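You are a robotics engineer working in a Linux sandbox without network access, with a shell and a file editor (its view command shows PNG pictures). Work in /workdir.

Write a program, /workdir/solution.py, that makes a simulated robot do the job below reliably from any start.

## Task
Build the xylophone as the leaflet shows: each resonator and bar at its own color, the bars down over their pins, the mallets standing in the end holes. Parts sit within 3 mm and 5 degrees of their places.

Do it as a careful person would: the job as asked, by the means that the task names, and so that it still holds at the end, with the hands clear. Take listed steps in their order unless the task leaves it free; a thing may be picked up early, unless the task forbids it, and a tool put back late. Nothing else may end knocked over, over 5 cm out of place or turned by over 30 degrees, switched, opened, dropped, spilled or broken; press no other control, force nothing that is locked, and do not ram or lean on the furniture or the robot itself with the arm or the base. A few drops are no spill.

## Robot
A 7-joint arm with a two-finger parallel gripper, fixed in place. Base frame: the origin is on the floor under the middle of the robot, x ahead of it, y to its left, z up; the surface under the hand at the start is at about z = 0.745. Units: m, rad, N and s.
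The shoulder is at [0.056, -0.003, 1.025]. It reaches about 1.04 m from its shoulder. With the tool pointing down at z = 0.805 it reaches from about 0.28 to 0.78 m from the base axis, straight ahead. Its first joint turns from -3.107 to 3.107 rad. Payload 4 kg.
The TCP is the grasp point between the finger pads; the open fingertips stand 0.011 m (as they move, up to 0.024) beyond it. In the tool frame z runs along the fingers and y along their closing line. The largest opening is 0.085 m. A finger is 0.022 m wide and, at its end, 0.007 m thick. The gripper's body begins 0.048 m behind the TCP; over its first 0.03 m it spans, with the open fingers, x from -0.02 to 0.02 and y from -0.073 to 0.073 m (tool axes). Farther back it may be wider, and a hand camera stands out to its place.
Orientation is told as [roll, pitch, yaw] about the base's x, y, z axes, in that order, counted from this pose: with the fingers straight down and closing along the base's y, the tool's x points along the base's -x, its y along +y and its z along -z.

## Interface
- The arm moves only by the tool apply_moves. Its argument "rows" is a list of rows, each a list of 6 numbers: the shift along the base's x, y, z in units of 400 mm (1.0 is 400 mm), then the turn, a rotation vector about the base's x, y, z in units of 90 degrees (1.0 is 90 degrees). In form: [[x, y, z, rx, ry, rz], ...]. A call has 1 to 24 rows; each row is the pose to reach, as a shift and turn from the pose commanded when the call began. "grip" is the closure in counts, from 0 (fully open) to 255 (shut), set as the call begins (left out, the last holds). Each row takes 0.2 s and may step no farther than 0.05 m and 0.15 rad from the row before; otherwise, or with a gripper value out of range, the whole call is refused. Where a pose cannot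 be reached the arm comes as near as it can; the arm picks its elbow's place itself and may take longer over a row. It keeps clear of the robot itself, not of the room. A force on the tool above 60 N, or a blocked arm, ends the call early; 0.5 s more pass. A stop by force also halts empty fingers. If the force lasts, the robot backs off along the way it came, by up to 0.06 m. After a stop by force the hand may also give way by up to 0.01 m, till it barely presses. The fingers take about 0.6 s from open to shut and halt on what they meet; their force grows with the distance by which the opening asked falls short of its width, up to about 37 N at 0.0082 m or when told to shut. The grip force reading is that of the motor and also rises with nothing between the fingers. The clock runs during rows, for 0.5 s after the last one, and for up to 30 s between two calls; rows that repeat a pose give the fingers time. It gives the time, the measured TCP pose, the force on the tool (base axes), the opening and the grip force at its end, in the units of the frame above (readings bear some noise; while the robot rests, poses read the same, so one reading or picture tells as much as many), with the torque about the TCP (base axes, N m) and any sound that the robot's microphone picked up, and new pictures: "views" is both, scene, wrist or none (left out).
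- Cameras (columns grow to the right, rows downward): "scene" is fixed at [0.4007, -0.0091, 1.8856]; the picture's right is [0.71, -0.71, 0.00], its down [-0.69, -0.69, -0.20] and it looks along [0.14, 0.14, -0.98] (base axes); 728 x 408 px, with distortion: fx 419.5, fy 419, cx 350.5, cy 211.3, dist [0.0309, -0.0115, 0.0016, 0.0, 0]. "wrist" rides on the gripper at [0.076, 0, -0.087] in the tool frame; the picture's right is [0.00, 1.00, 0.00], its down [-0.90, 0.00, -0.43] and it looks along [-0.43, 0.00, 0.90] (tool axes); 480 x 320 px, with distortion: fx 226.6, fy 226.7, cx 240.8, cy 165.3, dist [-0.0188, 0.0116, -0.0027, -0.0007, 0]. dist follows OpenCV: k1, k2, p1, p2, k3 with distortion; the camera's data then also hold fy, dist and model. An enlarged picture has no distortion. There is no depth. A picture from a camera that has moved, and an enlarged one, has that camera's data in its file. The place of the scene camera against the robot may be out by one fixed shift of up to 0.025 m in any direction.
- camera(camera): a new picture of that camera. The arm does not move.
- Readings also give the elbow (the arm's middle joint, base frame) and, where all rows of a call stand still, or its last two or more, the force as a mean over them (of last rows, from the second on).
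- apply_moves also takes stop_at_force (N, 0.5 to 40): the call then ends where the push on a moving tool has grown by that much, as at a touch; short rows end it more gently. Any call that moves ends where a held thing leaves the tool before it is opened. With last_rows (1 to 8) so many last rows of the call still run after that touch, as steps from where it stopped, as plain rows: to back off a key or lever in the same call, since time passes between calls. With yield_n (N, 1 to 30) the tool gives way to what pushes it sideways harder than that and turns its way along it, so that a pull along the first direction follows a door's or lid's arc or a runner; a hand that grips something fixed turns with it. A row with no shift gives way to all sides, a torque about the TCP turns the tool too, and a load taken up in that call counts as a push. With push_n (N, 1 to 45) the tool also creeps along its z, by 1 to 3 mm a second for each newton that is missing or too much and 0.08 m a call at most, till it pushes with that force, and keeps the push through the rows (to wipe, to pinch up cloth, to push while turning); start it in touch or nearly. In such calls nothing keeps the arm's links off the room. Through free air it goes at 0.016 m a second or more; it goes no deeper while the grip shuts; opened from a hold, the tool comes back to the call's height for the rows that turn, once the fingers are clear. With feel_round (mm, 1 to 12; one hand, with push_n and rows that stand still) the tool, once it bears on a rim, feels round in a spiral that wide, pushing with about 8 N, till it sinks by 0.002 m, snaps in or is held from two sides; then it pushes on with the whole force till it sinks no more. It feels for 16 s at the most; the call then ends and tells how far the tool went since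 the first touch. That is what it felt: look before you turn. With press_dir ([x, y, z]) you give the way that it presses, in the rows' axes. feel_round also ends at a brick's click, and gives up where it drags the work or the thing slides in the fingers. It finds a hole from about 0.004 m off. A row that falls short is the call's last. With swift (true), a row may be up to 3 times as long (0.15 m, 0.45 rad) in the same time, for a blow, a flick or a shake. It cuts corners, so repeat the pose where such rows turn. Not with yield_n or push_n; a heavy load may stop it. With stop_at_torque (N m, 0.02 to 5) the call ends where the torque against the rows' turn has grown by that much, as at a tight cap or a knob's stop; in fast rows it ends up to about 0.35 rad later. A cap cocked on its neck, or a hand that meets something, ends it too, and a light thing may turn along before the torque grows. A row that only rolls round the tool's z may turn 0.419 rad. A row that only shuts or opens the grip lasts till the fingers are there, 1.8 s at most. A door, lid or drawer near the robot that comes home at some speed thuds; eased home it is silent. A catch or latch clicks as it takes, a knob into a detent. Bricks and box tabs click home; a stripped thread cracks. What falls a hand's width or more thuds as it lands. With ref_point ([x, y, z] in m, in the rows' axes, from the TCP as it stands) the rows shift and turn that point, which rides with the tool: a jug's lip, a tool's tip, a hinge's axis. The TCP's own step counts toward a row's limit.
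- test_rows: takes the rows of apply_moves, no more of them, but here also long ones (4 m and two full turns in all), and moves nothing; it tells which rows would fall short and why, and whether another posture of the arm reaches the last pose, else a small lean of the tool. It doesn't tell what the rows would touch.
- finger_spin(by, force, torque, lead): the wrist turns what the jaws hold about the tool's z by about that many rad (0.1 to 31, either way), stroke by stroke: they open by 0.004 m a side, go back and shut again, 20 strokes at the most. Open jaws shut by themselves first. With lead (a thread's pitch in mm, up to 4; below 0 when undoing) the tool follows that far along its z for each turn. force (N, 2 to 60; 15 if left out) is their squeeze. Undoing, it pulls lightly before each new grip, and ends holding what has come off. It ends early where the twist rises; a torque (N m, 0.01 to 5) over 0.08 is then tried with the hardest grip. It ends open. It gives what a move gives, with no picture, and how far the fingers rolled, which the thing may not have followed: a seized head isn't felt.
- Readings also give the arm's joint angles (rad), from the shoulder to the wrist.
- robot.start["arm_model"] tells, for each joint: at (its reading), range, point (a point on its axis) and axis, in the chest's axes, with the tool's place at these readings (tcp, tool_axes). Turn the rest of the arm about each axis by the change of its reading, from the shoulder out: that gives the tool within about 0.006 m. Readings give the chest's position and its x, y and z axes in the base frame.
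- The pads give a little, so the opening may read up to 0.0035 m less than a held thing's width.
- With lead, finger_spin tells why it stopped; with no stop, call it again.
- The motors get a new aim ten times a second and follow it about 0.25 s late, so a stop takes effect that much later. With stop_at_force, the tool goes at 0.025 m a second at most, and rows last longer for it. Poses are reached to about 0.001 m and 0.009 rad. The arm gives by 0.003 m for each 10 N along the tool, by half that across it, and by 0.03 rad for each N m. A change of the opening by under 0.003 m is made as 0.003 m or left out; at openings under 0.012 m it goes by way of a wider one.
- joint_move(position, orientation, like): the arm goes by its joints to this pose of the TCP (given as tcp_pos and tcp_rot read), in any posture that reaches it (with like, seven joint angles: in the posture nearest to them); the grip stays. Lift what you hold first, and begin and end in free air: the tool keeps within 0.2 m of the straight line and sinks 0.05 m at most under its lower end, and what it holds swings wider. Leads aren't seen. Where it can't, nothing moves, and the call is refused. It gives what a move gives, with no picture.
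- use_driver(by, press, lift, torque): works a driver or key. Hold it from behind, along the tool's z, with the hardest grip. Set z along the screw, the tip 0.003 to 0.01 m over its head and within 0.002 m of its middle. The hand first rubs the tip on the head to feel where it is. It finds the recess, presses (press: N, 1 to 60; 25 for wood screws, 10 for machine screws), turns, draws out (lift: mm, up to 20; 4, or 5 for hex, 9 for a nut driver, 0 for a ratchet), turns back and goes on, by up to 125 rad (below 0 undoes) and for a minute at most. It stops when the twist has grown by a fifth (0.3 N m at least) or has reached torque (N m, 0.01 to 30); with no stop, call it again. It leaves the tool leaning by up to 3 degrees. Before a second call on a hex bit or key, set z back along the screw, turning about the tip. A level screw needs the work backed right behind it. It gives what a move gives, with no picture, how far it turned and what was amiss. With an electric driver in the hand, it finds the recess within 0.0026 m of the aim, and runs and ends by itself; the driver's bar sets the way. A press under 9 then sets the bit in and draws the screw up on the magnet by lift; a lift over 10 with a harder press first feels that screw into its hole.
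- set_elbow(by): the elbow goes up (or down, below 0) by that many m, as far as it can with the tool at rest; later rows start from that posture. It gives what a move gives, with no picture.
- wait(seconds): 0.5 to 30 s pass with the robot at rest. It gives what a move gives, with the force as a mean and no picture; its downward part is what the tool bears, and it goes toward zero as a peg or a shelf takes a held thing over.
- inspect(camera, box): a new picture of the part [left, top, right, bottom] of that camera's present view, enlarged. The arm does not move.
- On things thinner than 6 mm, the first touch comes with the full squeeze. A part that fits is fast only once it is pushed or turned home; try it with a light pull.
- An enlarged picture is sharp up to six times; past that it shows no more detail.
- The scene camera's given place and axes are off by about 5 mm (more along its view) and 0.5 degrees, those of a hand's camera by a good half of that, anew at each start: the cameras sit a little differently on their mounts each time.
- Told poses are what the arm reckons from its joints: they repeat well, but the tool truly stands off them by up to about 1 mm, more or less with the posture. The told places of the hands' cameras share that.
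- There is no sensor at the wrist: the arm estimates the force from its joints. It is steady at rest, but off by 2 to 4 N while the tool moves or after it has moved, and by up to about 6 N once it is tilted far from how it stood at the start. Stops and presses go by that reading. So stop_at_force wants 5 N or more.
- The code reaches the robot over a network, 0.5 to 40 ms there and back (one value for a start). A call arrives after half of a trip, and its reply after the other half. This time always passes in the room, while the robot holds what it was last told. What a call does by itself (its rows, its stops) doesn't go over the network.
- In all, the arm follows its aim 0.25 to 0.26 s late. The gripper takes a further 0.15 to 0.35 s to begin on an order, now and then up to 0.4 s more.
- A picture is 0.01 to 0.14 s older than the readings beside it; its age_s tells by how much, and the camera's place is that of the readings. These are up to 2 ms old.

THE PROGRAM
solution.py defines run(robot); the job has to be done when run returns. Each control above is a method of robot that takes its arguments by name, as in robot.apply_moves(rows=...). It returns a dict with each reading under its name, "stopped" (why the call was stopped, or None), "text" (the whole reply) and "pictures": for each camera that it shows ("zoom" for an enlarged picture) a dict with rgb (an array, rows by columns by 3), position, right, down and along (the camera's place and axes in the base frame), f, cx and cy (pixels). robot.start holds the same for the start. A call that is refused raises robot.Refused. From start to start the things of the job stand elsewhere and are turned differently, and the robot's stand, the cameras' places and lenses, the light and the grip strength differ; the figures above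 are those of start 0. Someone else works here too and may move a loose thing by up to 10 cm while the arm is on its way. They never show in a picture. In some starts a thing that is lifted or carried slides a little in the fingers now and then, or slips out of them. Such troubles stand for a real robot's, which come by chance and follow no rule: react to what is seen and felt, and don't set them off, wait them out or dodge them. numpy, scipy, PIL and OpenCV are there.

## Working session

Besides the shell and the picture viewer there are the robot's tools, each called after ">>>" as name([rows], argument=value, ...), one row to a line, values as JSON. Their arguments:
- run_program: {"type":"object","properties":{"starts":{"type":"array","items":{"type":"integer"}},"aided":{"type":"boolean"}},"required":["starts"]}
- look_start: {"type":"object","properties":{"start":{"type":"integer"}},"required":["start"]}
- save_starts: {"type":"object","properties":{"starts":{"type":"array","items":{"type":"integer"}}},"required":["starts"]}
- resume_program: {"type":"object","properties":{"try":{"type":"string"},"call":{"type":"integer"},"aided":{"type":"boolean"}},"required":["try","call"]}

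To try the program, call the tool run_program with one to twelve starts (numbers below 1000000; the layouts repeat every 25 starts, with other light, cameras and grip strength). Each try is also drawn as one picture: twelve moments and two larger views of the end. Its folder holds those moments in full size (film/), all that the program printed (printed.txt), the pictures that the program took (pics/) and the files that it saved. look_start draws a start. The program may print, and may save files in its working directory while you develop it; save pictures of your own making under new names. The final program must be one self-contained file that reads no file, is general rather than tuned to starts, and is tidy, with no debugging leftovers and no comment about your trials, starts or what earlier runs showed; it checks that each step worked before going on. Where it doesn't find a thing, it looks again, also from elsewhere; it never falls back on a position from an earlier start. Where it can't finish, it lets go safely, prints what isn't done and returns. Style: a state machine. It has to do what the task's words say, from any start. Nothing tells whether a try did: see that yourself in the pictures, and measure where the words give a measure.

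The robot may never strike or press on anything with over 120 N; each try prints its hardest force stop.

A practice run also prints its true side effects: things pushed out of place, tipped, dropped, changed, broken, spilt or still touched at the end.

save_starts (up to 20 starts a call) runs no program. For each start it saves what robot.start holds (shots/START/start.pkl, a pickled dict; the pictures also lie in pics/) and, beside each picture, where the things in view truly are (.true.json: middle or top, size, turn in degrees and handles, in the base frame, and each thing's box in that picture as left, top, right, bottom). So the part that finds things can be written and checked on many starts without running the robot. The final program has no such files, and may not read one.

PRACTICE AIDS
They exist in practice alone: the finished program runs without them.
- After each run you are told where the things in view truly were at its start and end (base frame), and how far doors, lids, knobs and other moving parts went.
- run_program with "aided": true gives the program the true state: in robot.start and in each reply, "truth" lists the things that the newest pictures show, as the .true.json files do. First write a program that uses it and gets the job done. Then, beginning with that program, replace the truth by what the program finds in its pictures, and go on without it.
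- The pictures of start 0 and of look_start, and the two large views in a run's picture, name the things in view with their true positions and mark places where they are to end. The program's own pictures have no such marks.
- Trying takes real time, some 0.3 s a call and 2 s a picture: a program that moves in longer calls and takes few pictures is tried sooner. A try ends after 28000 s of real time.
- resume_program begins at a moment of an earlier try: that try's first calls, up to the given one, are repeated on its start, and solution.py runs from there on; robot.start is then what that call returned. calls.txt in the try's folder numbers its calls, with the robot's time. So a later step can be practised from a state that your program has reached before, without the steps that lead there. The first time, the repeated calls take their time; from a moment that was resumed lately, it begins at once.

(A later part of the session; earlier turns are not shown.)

```bash
cd /workdir/dev; cat src/60_plan.py
```

```text
# ================================================================ planning
@dataclass
class Transfer:
    """A way to take a part (as turned by `spin`) and set it down at `goal`; `seat` is that goal
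    in the frame's axes, or None where the part is only set down to be gripped anew."""
    grip: Grip
    spin: Pose
    goal: Pose
    seat: Pose
    cost: float


def backed_off(tool, distance):
    """The pose raised within the plane of the finger pads."""
    closing = tool.R[:, 1]
    return tool.shifted(distance * unit(EZ - closing[2] * closing))


def effort(tool, grip, opening, rise, obstacles):
    """What it costs to come down to a pose with open fingers; infinite where that can't be done."""
    path = [backed_off(tool, share * rise) for share in (0, 0.5, 1)]
    if not (in_reach(path[0]) and in_reach(path[2])):
        return np.inf
    points, margins = hand_points(round(opening / MM))
    points = points + (tip_depth(grip.width) - tip_depth(opening)) * EZ
    pads = np.abs(points[:, 1]) < opening / 2 + 0.0075
    cost = (wrist_angles(tool)[1] / (100 * DEG)) ** 2
    for pose, wanted in zip(path, (0.003, 0.006, 0.006)):
        room = clearance(pose @ points, obstacles, margins, enough=0.015)
        if room < 0.8 * MM and (room < -3 * MM or clearance(pose @ points[pads], obstacles) < 1 * MM or clearance(
                pose @ points, [box for box in obstacles if not box.light], margins) < 0.8 * MM):
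            return np.inf
        cost += max(wanted - room, 0) / (2 * MM)
    return cost


def mistrust(part, tool):
    """The added cost of a grip that is like one that has failed."""
    return 5 * sum(np.linalg.norm(failed.t - tool.t) < 0.008 and np.abs(failed.R - tool.R).max() < 0.35
                   for failed in part.failed_grips)


def best_transfer(part, pose, goals, obstacles, mounting, useful=lambda goal: True):
    """The cheapest transfer to a useful one of the goals, each given as (cost, pose, seat)."""
    best = None
    least = min((cost for cost, _, _ in goals), default=np.inf)
    for grip in part.all_grips:
        if best and grip.cost + least >= best.cost:
            break
        if not mounting:
            grip = replace(grip, release=max(grip.release, min(grip.width + 0.014, 0.085)))
        elif not grip.exact:
            continue
        takes = [(effort(tool, grip, grip.opening, HOVER, obstacles) + mistrust(part, tool), spin) for spin in part.spins
                 for tool in [pose @ spin @ grip.pose] if gripping(tool)]
        take, spin = min(takes, key=lambda entry: entry[0], default=(np.inf, None))
        rise = HOVER / 2 + (part.entry if mounting else 0)
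        for cost, goal, seat in sorted(goals, key=lambda entry: entry[0]):
            cost += grip.cost + take
            if cost >= (best.cost if best else np.inf):
                break
            if gripping(grip.putting(goal)):
                cost += effort(grip.putting(goal), grip, grip.release, rise, obstacles)
                if cost < (best.cost if best else np.inf) and useful(goal):
                    best = Transfer(grip, spin, goal, seat, cost)
    return best


def gripping(tool):
    """Whether the fingers point downward and close across a roughly level line."""
    return tool.R[2, 2] < -0.3 and abs(tool.R[2, 1]) < 0.6


def stopovers(scene, part, rest):
    """Goals on the bare table, best in front of the frame, for a part to lie in one of its rests."""
    spots = scene.bare[scene.bare[:, 2] > 0.045]
    wish = scene.frame @ np.array([0, -0.18, 0])
    costs = np.linalg.norm(spots[:, :2] - wish[:2], axis=1) / 0.05 + np.maximum(0.08 - spots[:, 2], 0) / 0.02
    others = scene.obstacles(part)[1:]
    chosen = []
    for index in np.argsort(costs):
        if len(chosen) < 16 and all(np.linalg.norm(spots[index, :2] - spots[other, :2]) > 0.07 for other in chosen):
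            chosen.append(index)
    goals = []
    for index, spin in product(chosen, ALL_ROUND[::2]):
        goal = flat([*spots[index, :2], TABLE_Z], scene.frame.yaw) @ spin @ rest
        body = part.surface(goal, 0.02)
        if scene.room_at(body).min() > 0.015 and clearance(body, others) > 0.02:
            goals.append((costs[index], goal, None))
    return goals


def plan_transfer(scene, part, pose=None, foresight=True):
    """The next transfer toward the part's seat: straight there, or by way of the table.

    A part that is not yet due only goes to the table.
    """
    @lru_cache(None)
    def leads_on(goal):
        return not (foresight and due) or plan_transfer(scene, part, part.settled(goal, []), False) is not None

    pose, obstacles, due = pose or part.pose, scene.obstacles(part), part in scene.step
    seats = [(0.0, scene.frame @ seat, seat) for seat in (part.seats(scene.mounted) if due else [])]
    transfer = best_transfer(part, pose, seats, obstacles, True)
    for rest in part.rests[:part.disorder(pose) + foresight]:
        transfer = transfer or best_transfer(part, pose, stopovers(scene, part, rest), obstacles, False, leads_on)
    return transfer


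def plan_shelving(scene, part, grip):
    """The best goal on the table for a part that is held by this grip, or None."""
    obstacles = scene.obstacles(part)[1:]
    for rest in part.rests:
        options = [(cost + effort(grip.putting(goal), grip, grip.release, HOVER, obstacles), goal)
                   for cost, spot, _ in stopovers(scene, part, rest) for spin in part.spins
                   for goal in [spot @ spin] if gripping(grip.putting(goal))]
        cost, goal = min(options, key=lambda option: option[0], default=(np.inf, None))
        if cost < np.inf:
            return goal
    return None


def grippable(part, pose, obstacles):
    return any(effort(tool, grip, grip.opening, HOVER, obstacles) < np.inf for grip in part.all_grips
               for spin in part.spins for tool in [pose @ spin @ grip.pose] if gripping(tool))


def plan_clearing(scene, part):
    """A loose neighbour that keeps the fingers from the part and can be taken away, or None."""
    def freed(*without):
        return grippable(part, part.pose, scene.obstacles(part, *without))

    near = scene.neighbours(part)[:4]
    if freed() or not freed(*near):
        return None
    return next((other for other in sorted(near, key=lambda other: not freed(other))
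                 if plan_transfer(scene, other)), None)


def touches(part, obstacles):
    """Poses in which the shut fingertips can press on the part's ridge, best first."""
    box = max(part.solids(), key=lambda box: box.half.max())
    axis, long = box.pose.R[:, box.half.argmax()], box.half.max()
    ridge = box.pose.t + (box.bounds[1][2] - box.pose.t[2] - long * abs(axis[2])) * EZ
    options = []
    for share, heading, lean in product((0, -0.5, 0.5, -1, 1), np.arange(0, 360, 30), np.arange(-45, 46, 15)):
        R = down(heading * DEG, np.cross(level(heading * DEG), EZ) * lean * DEG)
        lowest = R @ (-0.011 * np.sign(R[2, 0].round(3)), 0, tip_depth(0))
        tool = Pose(ridge + share * (long - 0.015) * axis - lowest, R)
        options.append((effort(tool, SHUT, 0, HOVER, obstacles) + 6 * abs(share) + abs(lean) / 20, tool))
    return [tool for cost, tool in sorted(options, key=lambda option: option[0]) if cost < np.inf]


def free_shifts(scene, part, obstacles):
    """The ways in which the part can slide, as (shift, pose at the end, room there), shortest first."""
    body = part.surface()
    bottom = body[:, 2].min()
    walls = [box for box in obstacles if box.bounds[1][2] > bottom + 0.005]
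    floors = [box for box in obstacles if box.bounds[1][2] <= bottom + 0.005]
    known = [box.grown(0.015) for box in scene.trays + part.solids()]
    tightest = min(clearance(body, walls), 0) - 1 * MM
    for distance, way in product((0.02, 0.04, 0.07, 0.11, 0.16, 0.22), map(level, np.arange(0, 360, 10) * DEG)):
        rooms = [clearance(body + along * way, walls) for along in np.arange(distance, 0, -0.007)]
        shadow = (body + distance * way) * (1, 1, 0)
        strange = (scene.room_at(shadow) == 0) & np.all([box.distance(shadow + TRAY_Z * EZ) > 0 for box in known], axis=0)
        ground = max((box.bounds[1][2] for box in floors if box.distance(shadow + box.pose.t * EZ).min() < 0), default=0)
        if min(rooms) > tightest and strange.mean() < 0.1 and ground > bottom - 0.025:
            yield distance * way, part.rested(part.pose.shifted(distance * way), ground), rooms[0]


def plan_drag(scene, part):
    """A touch and a shift that bring the part to where it can be gripped, else to the most room."""
    obstacles = scene.obstacles(part)
    tools, best, most = touches(part, obstacles)[:60], None, 0.0
    for shift, pose, room in free_shifts(scene, part, obstacles):
        tool = next((tool for tool in tools if all(effort(tool.shifted(share * shift), SHUT, 0, HOVER, obstacles) < np.inf
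                                                   for share in (1, 0.5, 0.75, 0.25))), None)
        if tool and all(grippable(part, pose.shifted(miss * unit(shift)), obstacles) for miss in (-0.008, 0.004)):
            return tool, shift
        if tool and room > most:
            best, most = (tool, shift), room
    return best


def plan_path(start, target, points, margins, obstacles):
    """Rows to the target by the lowest way over the obstacles."""
    best, most = None, -np.inf
    for rise in np.arange(0, 0.34, 0.03):
        z = min(start.t[2], target.t[2]) + rise
        up, over = (within_reach(pose.shifted((z - pose.t[2]) * EZ)) if z > pose.t[2] else pose
                    for pose in (start, target))
        across = [within_reach(pose) for pose in between(up, over)[:-1]] + [over]
        descent = between(over, target) if over is not target else []
        room = np.inf
        for pose in across + descent:
            aside = min(np.linalg.norm((pose.t - end.t)[:2]) + 0.2 * np.linalg.norm(rotvec(pose.R @ end.R.T))
                        for end in (start, target))
            room = min(room, clearance(pose @ points, obstacles, margins) - min(0.002 + aside / 2, 0.02))
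        if room > most + 1 * MM:
            best, most = [up] * (up is not start) + across + descent, room
        if room > 0:
            break
    log("  path", len(best), "room", most / MM, "top", max(p.t[2] for p in best)) if most < 0 else None  #D
    return chain(start, *((pose, 0.045) for pose in best), twist=0.14)
```

```bash
cd /workdir/dev; cat src/70_build.py
```

```text
# ================================================================ the job
class State(Enum):
    FIND_FRAME = auto()
    CALIBRATE = auto()
    SURVEY = auto()
    SEARCH = auto()
    CHOOSE = auto()
    LOCATE = auto()
    MAKE_ROOM = auto()
    DRAG = auto()
    PICK = auto()
    MOUNT = auto()
    SET_DOWN = auto()
    CHECK = auto()
    RECOVER = auto()
    REVIEW = auto()
    PARK = auto()
    END = auto()


# Where the survey looks, in the frame's axes, and the hand's heading from the frame's back.
SURVEY_STOPS = ((-0.33, -0.07, 90), (-0.30, -0.16, 0), (-0.32, 0.08, 0), (-0.10, 0.20, 0), (0, -0.14, 0),
                (0.30, -0.16, 0), (0.33, 0.06, 0), (0.30, 0.16, -90), (0.36, -0.07, -90))


class Builder:
    """The state machine; each state's method does its work and names the next state."""
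    PATIENCE, ENDURANCE = 12, 40

    def __init__(self, robot):
        self.arm, self.scene = Arm(robot), Scene()
        self.part = self.transfer = None
        self.held = None
        self.surveys = self.setbacks = self.retries = 0
        self.reviewed = True

    def run(self):
        state = State.FIND_FRAME
        state = resumed(self) or state  #D
        while state is not State.END:
            snapshot(self, state)  #D
            log("%.0f #%d" % (self.arm.reading["time_s"], Counted.calls), state.name, self.part and self.part.name)  #D
            try:
                state = getattr(self, state.name.lower())()
            except (Setback, self.arm.robot.Refused) as setback:
                log("SETBACK", self.part and self.part.name, setback)  #D
                self.setbacks += 1
                state = State.END if state is State.PARK else State.RECOVER
            if self.setbacks > self.ENDURANCE and not self.held and state is not State.END:
                state = State.PARK

    # ------------------------------------------------------------ moving and measuring
    def travel(self, target, gap=None, settle=2):
        """Goes to a pose, over whatever stands in the way."""
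        points, margins = hand_points(round(max(self.arm.gap, gap or 0) / MM))
        if self.held:
            load = self.part.surface(self.held, 0.012)
            points, margins = np.vstack([points, load]), np.r_[margins, np.zeros(len(load))]
        obstacles = self.scene.obstacles(self.part if self.held else None)
        self.arm.run(plan_path(self.arm.aim, target, points, margins, obstacles), gap, settle)

    def go_to_see(self, point, heading, distance, lean=0.0, sides=(0.0,), gap=None):
        """Goes to the first vantage on a point that leaves the hand clear of everything."""
        points, margins = hand_points(round(max(self.arm.gap, gap or 0) / MM))
        obstacles = self.scene.obstacles()
        self.arm.straighten()
        for farther, aside in product(np.arange(0, 0.2, 0.04), sides):
            tool = self.arm.vantage(point, heading, distance + farther, lean, aside)
            if clearance(tool @ points, obstacles, margins) > 0.025:
                break
        self.travel(tool, gap)

    def measure(self, views, starts, sigma, axes=None, margin=0.02):
        part = self.part
        found = best_fit(views, part.edges, starts, sigma, 3 * MM, self.scene.screens(part), axes, 0.85, margin)
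        RECS.append((part.name, "held" if self.held else "rest", len(PICS), len(views), starts[0], found.pose, found.support))  #D
        return found

    def follow_frame(self, view):
        """Measures the frame in a view, so that what is held can be set against it."""
        found = self.scene.fit_frame(view, around(self.scene.frame, 4 * MM), leeway(2, 0.7, 0.1, 0.5))
        log("  frame", found.support, found.count, self.scene.frame.inv @ found.pose)  #D
        if found.support < 0.5:
            raise Setback("the frame is not where it was")
        self.scene.set_frame(found.pose)

    def follow_held(self, view):
        """Measures how the part sits in the fingers; it is likeliest to have slid downward."""
        expected, closing = view.tool @ self.held, view.tool.R[:, 1]
        sag = unit(closing[2] * closing - EZ)
        pads = Pose(view.tool @ (tip_depth(self.arm.gap) * EZ), np.column_stack([np.cross(closing, sag), closing, sag]))
        slides = sorted(product((0, -3, 3, -6, 6, -10, 10), (0, 3, 7), (0, -3, 3, -7, 7, -12, 12)),
                        key=lambda slide: np.linalg.norm(np.multiply(slide, (3, 0.5, 1))))
        starts = [pads @ Pose((x * MM, 0, z * MM), turn(EY, pitch * DEG)) @ pads.inv @ expected
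                  for x, z, pitch in slides]
        if isinstance(self.part, Mallet):
            starts[:1] = self.part.leanings(expected, 0 * EZ)
        sigma = np.r_[0.5 * MM, 1 * MM, 2.5 * MM, 2 * DEG, 3 * DEG, 1.5 * DEG]
        found = self.measure([view], starts, sigma, pads.R, margin=0.08)
        log("  held", found.support, found.count, (view.tool.R.T @ (found.pose.t - expected.t)) / MM, view.tool.R.T @ rotvec(found.pose.R @ expected.R.T) / DEG)  #D
        if found.support < 0.4:
            raise Setback("the part is not in the fingers as it was")
        self.held, self.part.pose = view.tool.inv @ found.pose, found.pose

    def follow_neighbours(self, view):
        """Measures the loose parts around the part in work, as far as the view shows them."""
        for other in self.scene.neighbours(self.part):
            self.scene.confirm([view], other)

    def holding(self):
        return abs(self.arm.gap - self.transfer.grip.width) < 0.0055

    def let_go(self):
        """Opens the fingers and draws them up off the part."""
        self.arm.grip(self.transfer.grip.release)
        self.held = None
        self.arm.run(chain(self.arm.aim, (backed_off(self.arm.aim, 0.02), 0.01),
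                           (within_reach(backed_off(self.arm.aim, HOVER)), 0.03)))

    # ------------------------------------------------------------ finding things
    def find_frame(self):
        arm, scene = self.arm, self.scene
        score, hint = search_frame(arm.look_from_above(), np.array([0.35, 0, 0]), 0.8, scene.bars)
        hints = [hint.t] * (score > 0.35)
        if scene.frame:
            hints.insert(0, scene.frame.t)
        else:
            arm.unfold(bearing(hint.t - SHOULDER) if hints else 0.0)
        for spot in hints + [SHOULDER * EX + 0.52 * level(angle * DEG) + DECK_Z * EZ for angle in (0, -45, 45)]:
            for _ in range(2):
                arm.straighten()
                arm.move(within_reach(arm.aim.shifted(EZ * max(1.05 - arm.aim.t[2], 0))),
                         arm.vantage(spot, bearing(spot - SHOULDER), 0.34, 10 * DEG))
                view = arm.look()
                score, guess = search_frame(view, spot, 0.45, scene.bars)
                scene.set_frame(guess)
                found = scene.fit_frame(view, around(guess, 4 * MM), leeway(5, 5, 0, 2), Slat)
                log("  seek", score, found.support, found.count, found.pose)  #D
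                if found.support > 0.6 and found.count > 80:
                    scene.set_frame(found.pose)
                    return State.CALIBRATE if arm.mount is arm.told_mount else State.SURVEY
                if score < 0.35:
                    break
                spot = guess.t
        return State.PARK

    def calibrate(self):
        """Finds how the camera truly sits on the hand, from five views of the frame."""
        arm, frame = self.arm, self.scene.frame
        deck = Box(frame, np.array([*DECK_HALF, 0])).corners()
        tools, sightings = [], []
        for along, twist, lean in ((-0.1, 0, 17), (0, 80, 0), (0, 0, 0), (0, -80, 0), (0.1, 0, 17)):
            R = down(frame.yaw + (90 + twist) * DEG, frame.R[:, 0] * lean * DEG)
            arm.move(within_reach(Pose(frame @ (along * EX) - 0.15 * R[:, 2], R)), settle=4)
            view = arm.look(deck)
            found = self.scene.fit_frame(view, around(frame, 5 * MM, 10 * MM, 15 * MM), leeway(5, 4, 0, 2))
            found = self.scene.fit_frame(view, [found.pose], leeway(5, 5, 2, 2))
            if found.support < 0.6:
                raise Setback("the frame is not where it was")
            tools.append(view.tool)
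            sightings.append(view.camera.inv @ found.pose)
        mount, frame, worst = calibrate(arm.told_mount, tools, sightings, frame)
        log("  calibrated", worst / MM, (arm.told_mount.inv @ mount).t / MM, frame)  #D
        if worst > 2 * MM:
            raise Setback("the views of the frame disagree")
        arm.mount, self.scene.frame = mount, frame
        return State.SURVEY

    def survey(self):
        """Looks over the whole table, from other places each time."""
        arm, frame = self.arm, self.scene.frame
        shift = 0.07 * level(2.4 * self.surveys) * (self.surveys > 0)
        self.surveys += 1
        arm.move(within_reach(arm.aim.shifted(EZ * max(1.07 - arm.aim.t[2], 0))), gap=0.085, settle=0)
        views = []
        for along, across, twist in SURVEY_STOPS:
            point = frame @ (np.array([along, across, -DECK_HEIGHT]) + shift)
            arm.straighten()
            arm.move(arm.vantage(point, frame.yaw + (90 + twist) * DEG, 0.45, (25 if across > 0.18 else 8) * DEG))
            views.append(arm.look_ahead())
        self.scene.take_in(views)
        if any(part.lost for part in self.scene.parts) and self.surveys < 2:
            return State.SURVEY
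        return State.CHOOSE

    def search(self):
        """Looks from three sides around the place where a lost part was last."""
        scene = self.scene
        part = next((part for part in scene.parts if part.lost and part.pose), None)
        if part:
            spot, views = np.r_[part.pose.t[:2], TABLE_Z + 0.04], []
            for twist, aside in ((-50, 14), (0, 0), (50, -14)):
                self.go_to_see(spot, bearing(spot - SHOULDER) + twist * DEG, 0.40, sides=(aside * DEG,), gap=0.085)
                views.append(self.arm.look_ahead())
            scene.revise(Survey(views, Pose(spot), (0.3, 0.3), [scene.frame_box()]))
        return State.SURVEY if any(part.lost for part in scene.parts) else State.CHOOSE

    def choose(self):
        """Picks the next part in the leaflet's order."""
        step = self.scene.step
        if not (self.reviewed or any(part.seat for part in step)):
            return State.REVIEW
        self.part = min((part for part in step if not part.seat), key=lambda part: part.setbacks // 3, default=None)
        if not self.part or self.part.setbacks >= self.PATIENCE:
            return State.PARK
        if self.part.lost:
            self.part.setbacks += 2
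            return State.SURVEY
        return State.LOCATE

    def locate(self):
        """Looks at the part from near by, plans its transfer and hovers over it."""
        arm, scene, part = self.arm, self.scene, self.part
        transfer = plan_transfer(scene, part)
        middle = part.pose @ (part.tip / 2)
        heading = (heading_and_lean(part.pose @ transfer.spin @ transfer.grip.pose)[0] if transfer
                   else bearing(middle - SHOULDER))
        inward = np.sign(np.cross(level(heading), middle - SHOULDER)[2])
        self.go_to_see(middle, heading, part.sight, sides=(inward * 20 * DEG, -inward * 20 * DEG),
                       gap=max(transfer.grip.opening, 0.05) if transfer else 0.085)
        aside = arm.look(part.corners(margin=0.012))
        found = self.measure([aside], part.vicinity(part.pose), part.leeway(part.pose), margin=0.1)
        log("  aside", found.support, found.count, part.pose.inv @ found.pose)  #D
        if found.support < 0.45 or (part.likeness([aside], found.pose) < 0.1
                                    and part.likeness([arm.look()], found.pose) < 0.1):
            part.false_places.append(part.pose.t)
            part.pose = part.pose if len(part.false_places) % 2 else None
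            raise Setback("the part is not where it was")
        sight, sunk = found.pose.t - aside.camera.t, part.pose.t[2] - found.pose.t[2]
        part.pose = part.settled(found.pose.shifted(sight / sight[2] * np.clip(sunk, -3 * MM, 3 * MM)), [aside])
        self.follow_neighbours(aside)
        if part.sits_at_place(scene.frame.inv @ part.pose):
            part.seat = scene.frame.inv @ part.pose
            return State.CHOOSE
        for _ in range(3):
            transfer = self.transfer = plan_transfer(scene, part)
            if not transfer:
                return State.MAKE_ROOM
            hover = backed_off(part.pose @ transfer.spin @ transfer.grip.pose, HOVER)
            log("  plan", transfer.cost, transfer.grip.pose, "seat" if transfer.seat else transfer.goal, "tool", hover, heading_and_lean(hover)[0] / DEG)  #D
            self.travel(hover, transfer.grip.opening, settle=3)
            above = arm.look(part.corners(margin=0.008))
            found = self.measure([aside, above], part.variants(part.pose), part.leeway(part.pose))
            latest = self.measure([above], [part.grounded(part.settled(found.pose, []))], leeway(1.5, 0.3, 0.3, 0.5))
            log("  above", found.support, latest.support, latest.count, part.pose.inv @ latest.pose, latest.pose)  #D
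            if latest.support < 0.45:
                raise Setback("the part is not where it was")
            before, part.pose = part.pose, part.settled(latest.pose, [aside, above])
            if np.linalg.norm(rotvec(before.R.T @ part.pose.R)) < 5 * DEG:
                break
        return State.PICK

    # ------------------------------------------------------------ handling
    def make_room(self):
        """Turns to a neighbour that is in the way of the part, or else has the part dragged."""
        self.part.setbacks += 1
        neighbour = plan_clearing(self.scene, self.part)
        self.part = neighbour or self.part
        return State.LOCATE if neighbour else State.DRAG

    def drag(self):
        """Presses the shut fingertips on the part and draws it into the open."""
        arm, part, plan = self.arm, self.part, plan_drag(self.scene, self.part)
        if not plan:
            raise Setback("there is no way to grip the part")
        tool, shift = plan
        log("  drag", tool, shift / MM)  #D
        self.transfer = None
        self.travel(backed_off(tool, HOVER), gap=0.0)
        if arm.creep((backed_off(tool, 0.01), 0.005), (backed_off(tool, -0.01), 0.002), force=6.0):
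            raise Setback("the fingertips did not meet the part")
        if arm.tool.t[2] > tool.t[2] + 0.006:
            raise Setback("the fingers met something on their way down")
        log("  touched", (arm.tool.t - tool.t) / MM, arm.reading["contact_force"])  #D
        arm.wipe(shift)
        log("  wiped", (arm.tool.t - tool.t) / MM, arm.reading["contact_force"])  #D
        self.rise()
        part.pose, part.lost = part.pose.shifted(shift), True
        return State.SEARCH

    def pick(self):
        arm, part, grip = self.arm, self.part, self.transfer.grip
        part.pose = part.pose @ self.transfer.spin
        tool = part.pose @ grip.pose
        part.failed_grips.append(tool)
        arm.creep((backed_off(tool, HOVER - 0.01), 0.005), (tool, 0.005))
        short = np.linalg.norm(arm.tool.t - tool.t)
        if short > 2.5 * MM:
            raise Setback("the fingers met something on their way down")
        arm.grip(grip.width - 0.009)
        log("  gripped", arm.gap / MM, arm.reading["grip_force"], (arm.tool.t - tool.t) / MM, arm.reading["contact_force"])  #D
        if not self.holding():
            raise Setback("the fingers did not close on the part")
        part.failed_grips.pop()
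        self.held, self.retries = arm.tool.inv @ part.pose, 0
        self.held.t[1] -= (self.held @ grip.pose.t)[1]
        lifted = within_reach(arm.aim.shifted(HOVER * EZ))
        arm.run(chain(arm.aim, (arm.aim.shifted(0.01 * EZ), 0.005), (lifted, 0.015)), settle=0)
        return State.MOUNT if self.transfer.seat else State.SET_DOWN

    def correction(self, goal):
        """The turn that the held part needs to lie like its goal."""
        part = self.part
        return goal.R @ part.pose.R.T if len(part.spins) < 3 else swing(part.pose.R[:, 2], goal.R[:, 2])

    def aligned(self, goal, lift, R=np.eye(3)):
        """The aim that turns the held part by R and brings its tip over that of its goal."""
        part, aim = self.part, self.arm.aim
        return Pose(goal @ part.tip + lift * EZ + R @ (aim.t - part.pose @ part.tip), R @ aim.R)

    def line_up(self, goal, lift):
        """Corrects the aim until the readings put the held part squarely over its goal.

        The arm ignores very small steps, so each correction comes by way of a detour.
        """
        arm, part = self.arm, self.part
        for attempt in range(6):
            part.pose = arm.tool @ self.held
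            miss = goal @ part.tip + lift * EZ - part.pose @ part.tip
            twist = rotvec(self.correction(goal))
            log("    line", goal.R.T @ miss / MM, (goal.R.T @ twist / DEG * 10))  #D
            slack = 1 + attempt / 5
            square = np.all(np.abs(twist) < slack * np.array([0.5 * DEG, 0.5 * DEG, part.squareness]))
            if square and np.hypot(*miss[:2]) < slack * 0.5 * MM and abs(miss[2]) < 1.5 * MM:
                return
            target = self.aligned(goal, lift, turn(twist * (not square)))
            detour = Pose(target.t + 0.004 * EZ, turn(EZ, 2 * DEG * (not square)) @ target.R)
            arm.run([*between(arm.aim, detour, 0.012, 0.05), target])

    def sight_seat(self):
        """Measures the frame and the held part in one picture; gives the part's goal."""
        arm, scene, part, seat = self.arm, self.scene, self.part, self.transfer.seat
        deck = Box(scene.frame @ Pose(seat.t * EX), np.array([0.075, 0.05, 0])).corners()
        view = arm.look(np.vstack([deck, part.corners(arm.tool @ self.held, 0.012)]))
        part.pose = view.tool @ self.held
        self.follow_frame(view)
        self.follow_held(view)
        return scene.frame @ seat

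    def lower(self, goal):
        """Lowers the lined-up part under a force limit; True where it went all the way."""
        arm, part = self.arm, self.part
        part.pose, drop = arm.tool @ self.held, self.transfer.grip.slant.t[2]
        lift = (part.pose @ part.tip - goal @ part.tip)[2]
        aside = part.lodge * level(arm.aim.yaw)
        inside, near, home = (arm.aim.shifted((height - lift) * EZ + shift)
                              for height, shift in ((part.entry - 0.005, 0), (drop + 0.003, aside), (drop - 0.0007, aside)))
        arm.creep((inside, 0.0015), (near, 0.005), (home, 0.0015))
        part.pose = arm.tool @ self.held
        log("  lowered", goal.R.T @ (part.pose @ part.tip - goal @ part.tip) / MM, goal.R.T @ rotvec(self.correction(goal)) / DEG * 10, arm.reading["contact_force"], arm.gap / MM)  #D
        return (part.pose @ part.tip - goal @ part.tip)[2] < drop + 3 * MM

    def mount(self):
        """Carries the part over its seat, lines it up by sight and lowers it."""
        arm, part = self.arm, self.part
        goal, lift = self.scene.frame @ self.transfer.seat, part.entry + 0.004
        self.travel(goal.shifted((part.entry + HOVER / 2) * EZ) @ self.held.inv, settle=3)
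        for attempt in range(5):
            goal = self.sight_seat()
            arm.run(chain(arm.aim, (self.aligned(goal, lift, self.correction(goal)), 0.012), twist=0.05), settle=3)
            goal = self.sight_seat().shifted(1 * MM * level(2.1 * attempt) * (attempt > 1))
            self.line_up(goal, lift)
            if self.lower(goal):
                self.let_go()
                part.pose = goal
                return State.CHECK
            arm.creep((arm.aim.shifted((goal @ part.tip - part.pose @ part.tip + (lift + 0.006) * EZ) * EZ), 0.004), force=12.0)
        raise Setback("the part did not go home")

    def set_down(self):
        """Sets the part on the table, to take it anew."""
        arm, part, slant = self.arm, self.part, self.transfer.grip.slant
        goal = self.transfer.goal @ slant
        self.travel(goal.shifted(HOVER / 2 * EZ) @ self.held.inv, settle=3)
        self.follow_held(arm.look(part.corners(arm.tool @ self.held, 0.012)))
        closing = arm.tool.R[:, 1]
        arm.creep((self.aligned(goal, 0.012, turn(closing, closing @ rotvec(self.correction(goal)))), 0.005))
        arm.creep((arm.aim.shifted(-0.020 * EZ), 0.0015), force=5.0)
        part.pose = part.settled(arm.tool @ self.held @ slant.inv, [])
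        log("  set down", goal.inv @ part.pose, arm.reading["contact_force"])  #D
        self.let_go()
        part.setbacks += 1
        return State.LOCATE if part in self.scene.step else State.CHOOSE

    def check(self):
        """Sees that the part sits at its place."""
        arm, scene, part, seat = self.arm, self.scene, self.part, self.transfer.seat
        deck = Box(scene.frame @ Pose(seat.t * EX), np.array([0.075, 0.05, 0])).corners()
        view = arm.look(np.vstack([deck, part.corners()]))
        self.follow_frame(view)
        goal = scene.frame @ seat
        found = self.measure([view], part.seatings(goal), leeway(1.5, 2, 1, 1))
        log("  check", found.support, found.count, goal.inv @ found.pose)  #D
        part.pose = part.settled(found.pose, [view])
        if found.support < 0.4 or not part.sits_at_place(scene.frame.inv @ part.pose):
            raise Setback("the part does not sit at its place")
        if isinstance(part, Slat):
            part.pose = self.measure([view], [goal], leeway(1.5, 0, 0, 1)).pose
        part.seat, self.reviewed = scene.frame.inv @ part.pose, False
        return State.CHOOSE

    def recover(self):
        """Tries again to mount what is still held, or sets it down; else gets the hand free.

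        A part that the grip can't lay down gets more tries.
        """
        arm, part = self.arm, self.part
        arm.look()  #D
        arm.look_from_above()  #D
        if self.held and self.holding() and self.transfer.seat:
            self.rise()
            arm.straighten(unfolding=False)
            goal = plan_shelving(self.scene, part, self.transfer.grip)
            self.retries += 1
            if self.retries < (2 if goal else 5):
                return State.MOUNT
            if goal:
                self.transfer = Transfer(self.transfer.grip, Pose(), goal, None, 0.0)
                return State.SET_DOWN
        self.free_hand()
        if part and not part.seat:
            part.lost = True
            part.setbacks += 1
        return State.FIND_FRAME if arm.mount is arm.told_mount else State.REVIEW

    def rise(self):
        """Draws the hand up, giving up where it meets something."""
        self.arm.creep((within_reach(backed_off(self.arm.aim, HOVER)), 0.005), force=15.0)

    def free_hand(self):
        """Lets go of what is held once it rests on something, and draws the hand up."""
        arm = self.arm
        if self.held:
            self.part.pose = arm.tool @ self.held
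            if self.holding():
                arm.creep((arm.aim.shifted((TABLE_Z - self.part.corners()[:, 2].min() - 0.01) * EZ), 0.004))
                self.part.pose = arm.tool @ self.held
            self.held = None
        if self.transfer and arm.gap < self.transfer.grip.opening - 2 * MM:
            arm.grip(self.transfer.grip.opening)
        self.rise()

    def review(self):
        """Sees that the frame is where it was and that the mounted parts sit at their places."""
        arm, scene = self.arm, self.scene
        views = []
        for side in (-1, 1):
            half = Box(scene.frame @ Pose(side * 0.09 * EX), np.array([0.11, 0.09, 0.02]))
            self.go_to_see(half.pose.t, scene.frame.yaw + 90 * DEG, 0.30, 5 * DEG, gap=0.085)
            views.append(arm.look(half.corners()))
            found = scene.fit_frame(views[-1], around(scene.frame, 4 * MM), leeway(2, 0.7, 0.1, 0.5))
            log("  frame", found.support, found.count, scene.frame.inv @ found.pose)  #D
            if found.support < 0.5:
                self.setbacks += 1
                return State.FIND_FRAME
            scene.set_frame(found.pose)
        for part in scene.mounted:
            if isinstance(part, (Bar, Mallet)) or not scene.bars:
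                scene.confirm(views, part)
        self.reviewed = True
        return State.SEARCH if any(part.lost for part in scene.parts) else State.CHOOSE

    def park(self):
        """Leaves the hand empty and clear of everything."""
        arm = self.arm
        self.free_hand()
        arm.move(within_reach(arm.aim.shifted(EZ * max(1.1 - arm.aim.t[2], 0))))
        ahead = bearing(arm.aim.t - SHOULDER)
        arm.move(Pose(SHOULDER * EX + 0.32 * level(ahead) + 1.12 * EZ, down(ahead)))
        return State.END


def run(robot):
    global LOGF  #D
    LOGF = open("log.txt", "w")  #D
    robot = Counted(robot)  #D
    builder = Builder(robot)
    try:  #D
        builder.run()  #DD
    finally:  #D
        plain = lambda x: (x.t, x.R) if isinstance(x, Pose) else x  #D
        pickle.dump(dict(pics=[tuple(map(plain, p)) for p in PICS], recs=[tuple(map(plain, p)) for p in RECS], snaps=SNAPS), open("dev.pkl", "wb"))  #D
    undone = [part.name for part in builder.scene.loose]
    print("Not mounted: " + ", ".join(undone) if undone else "The xylophone is built.")
```

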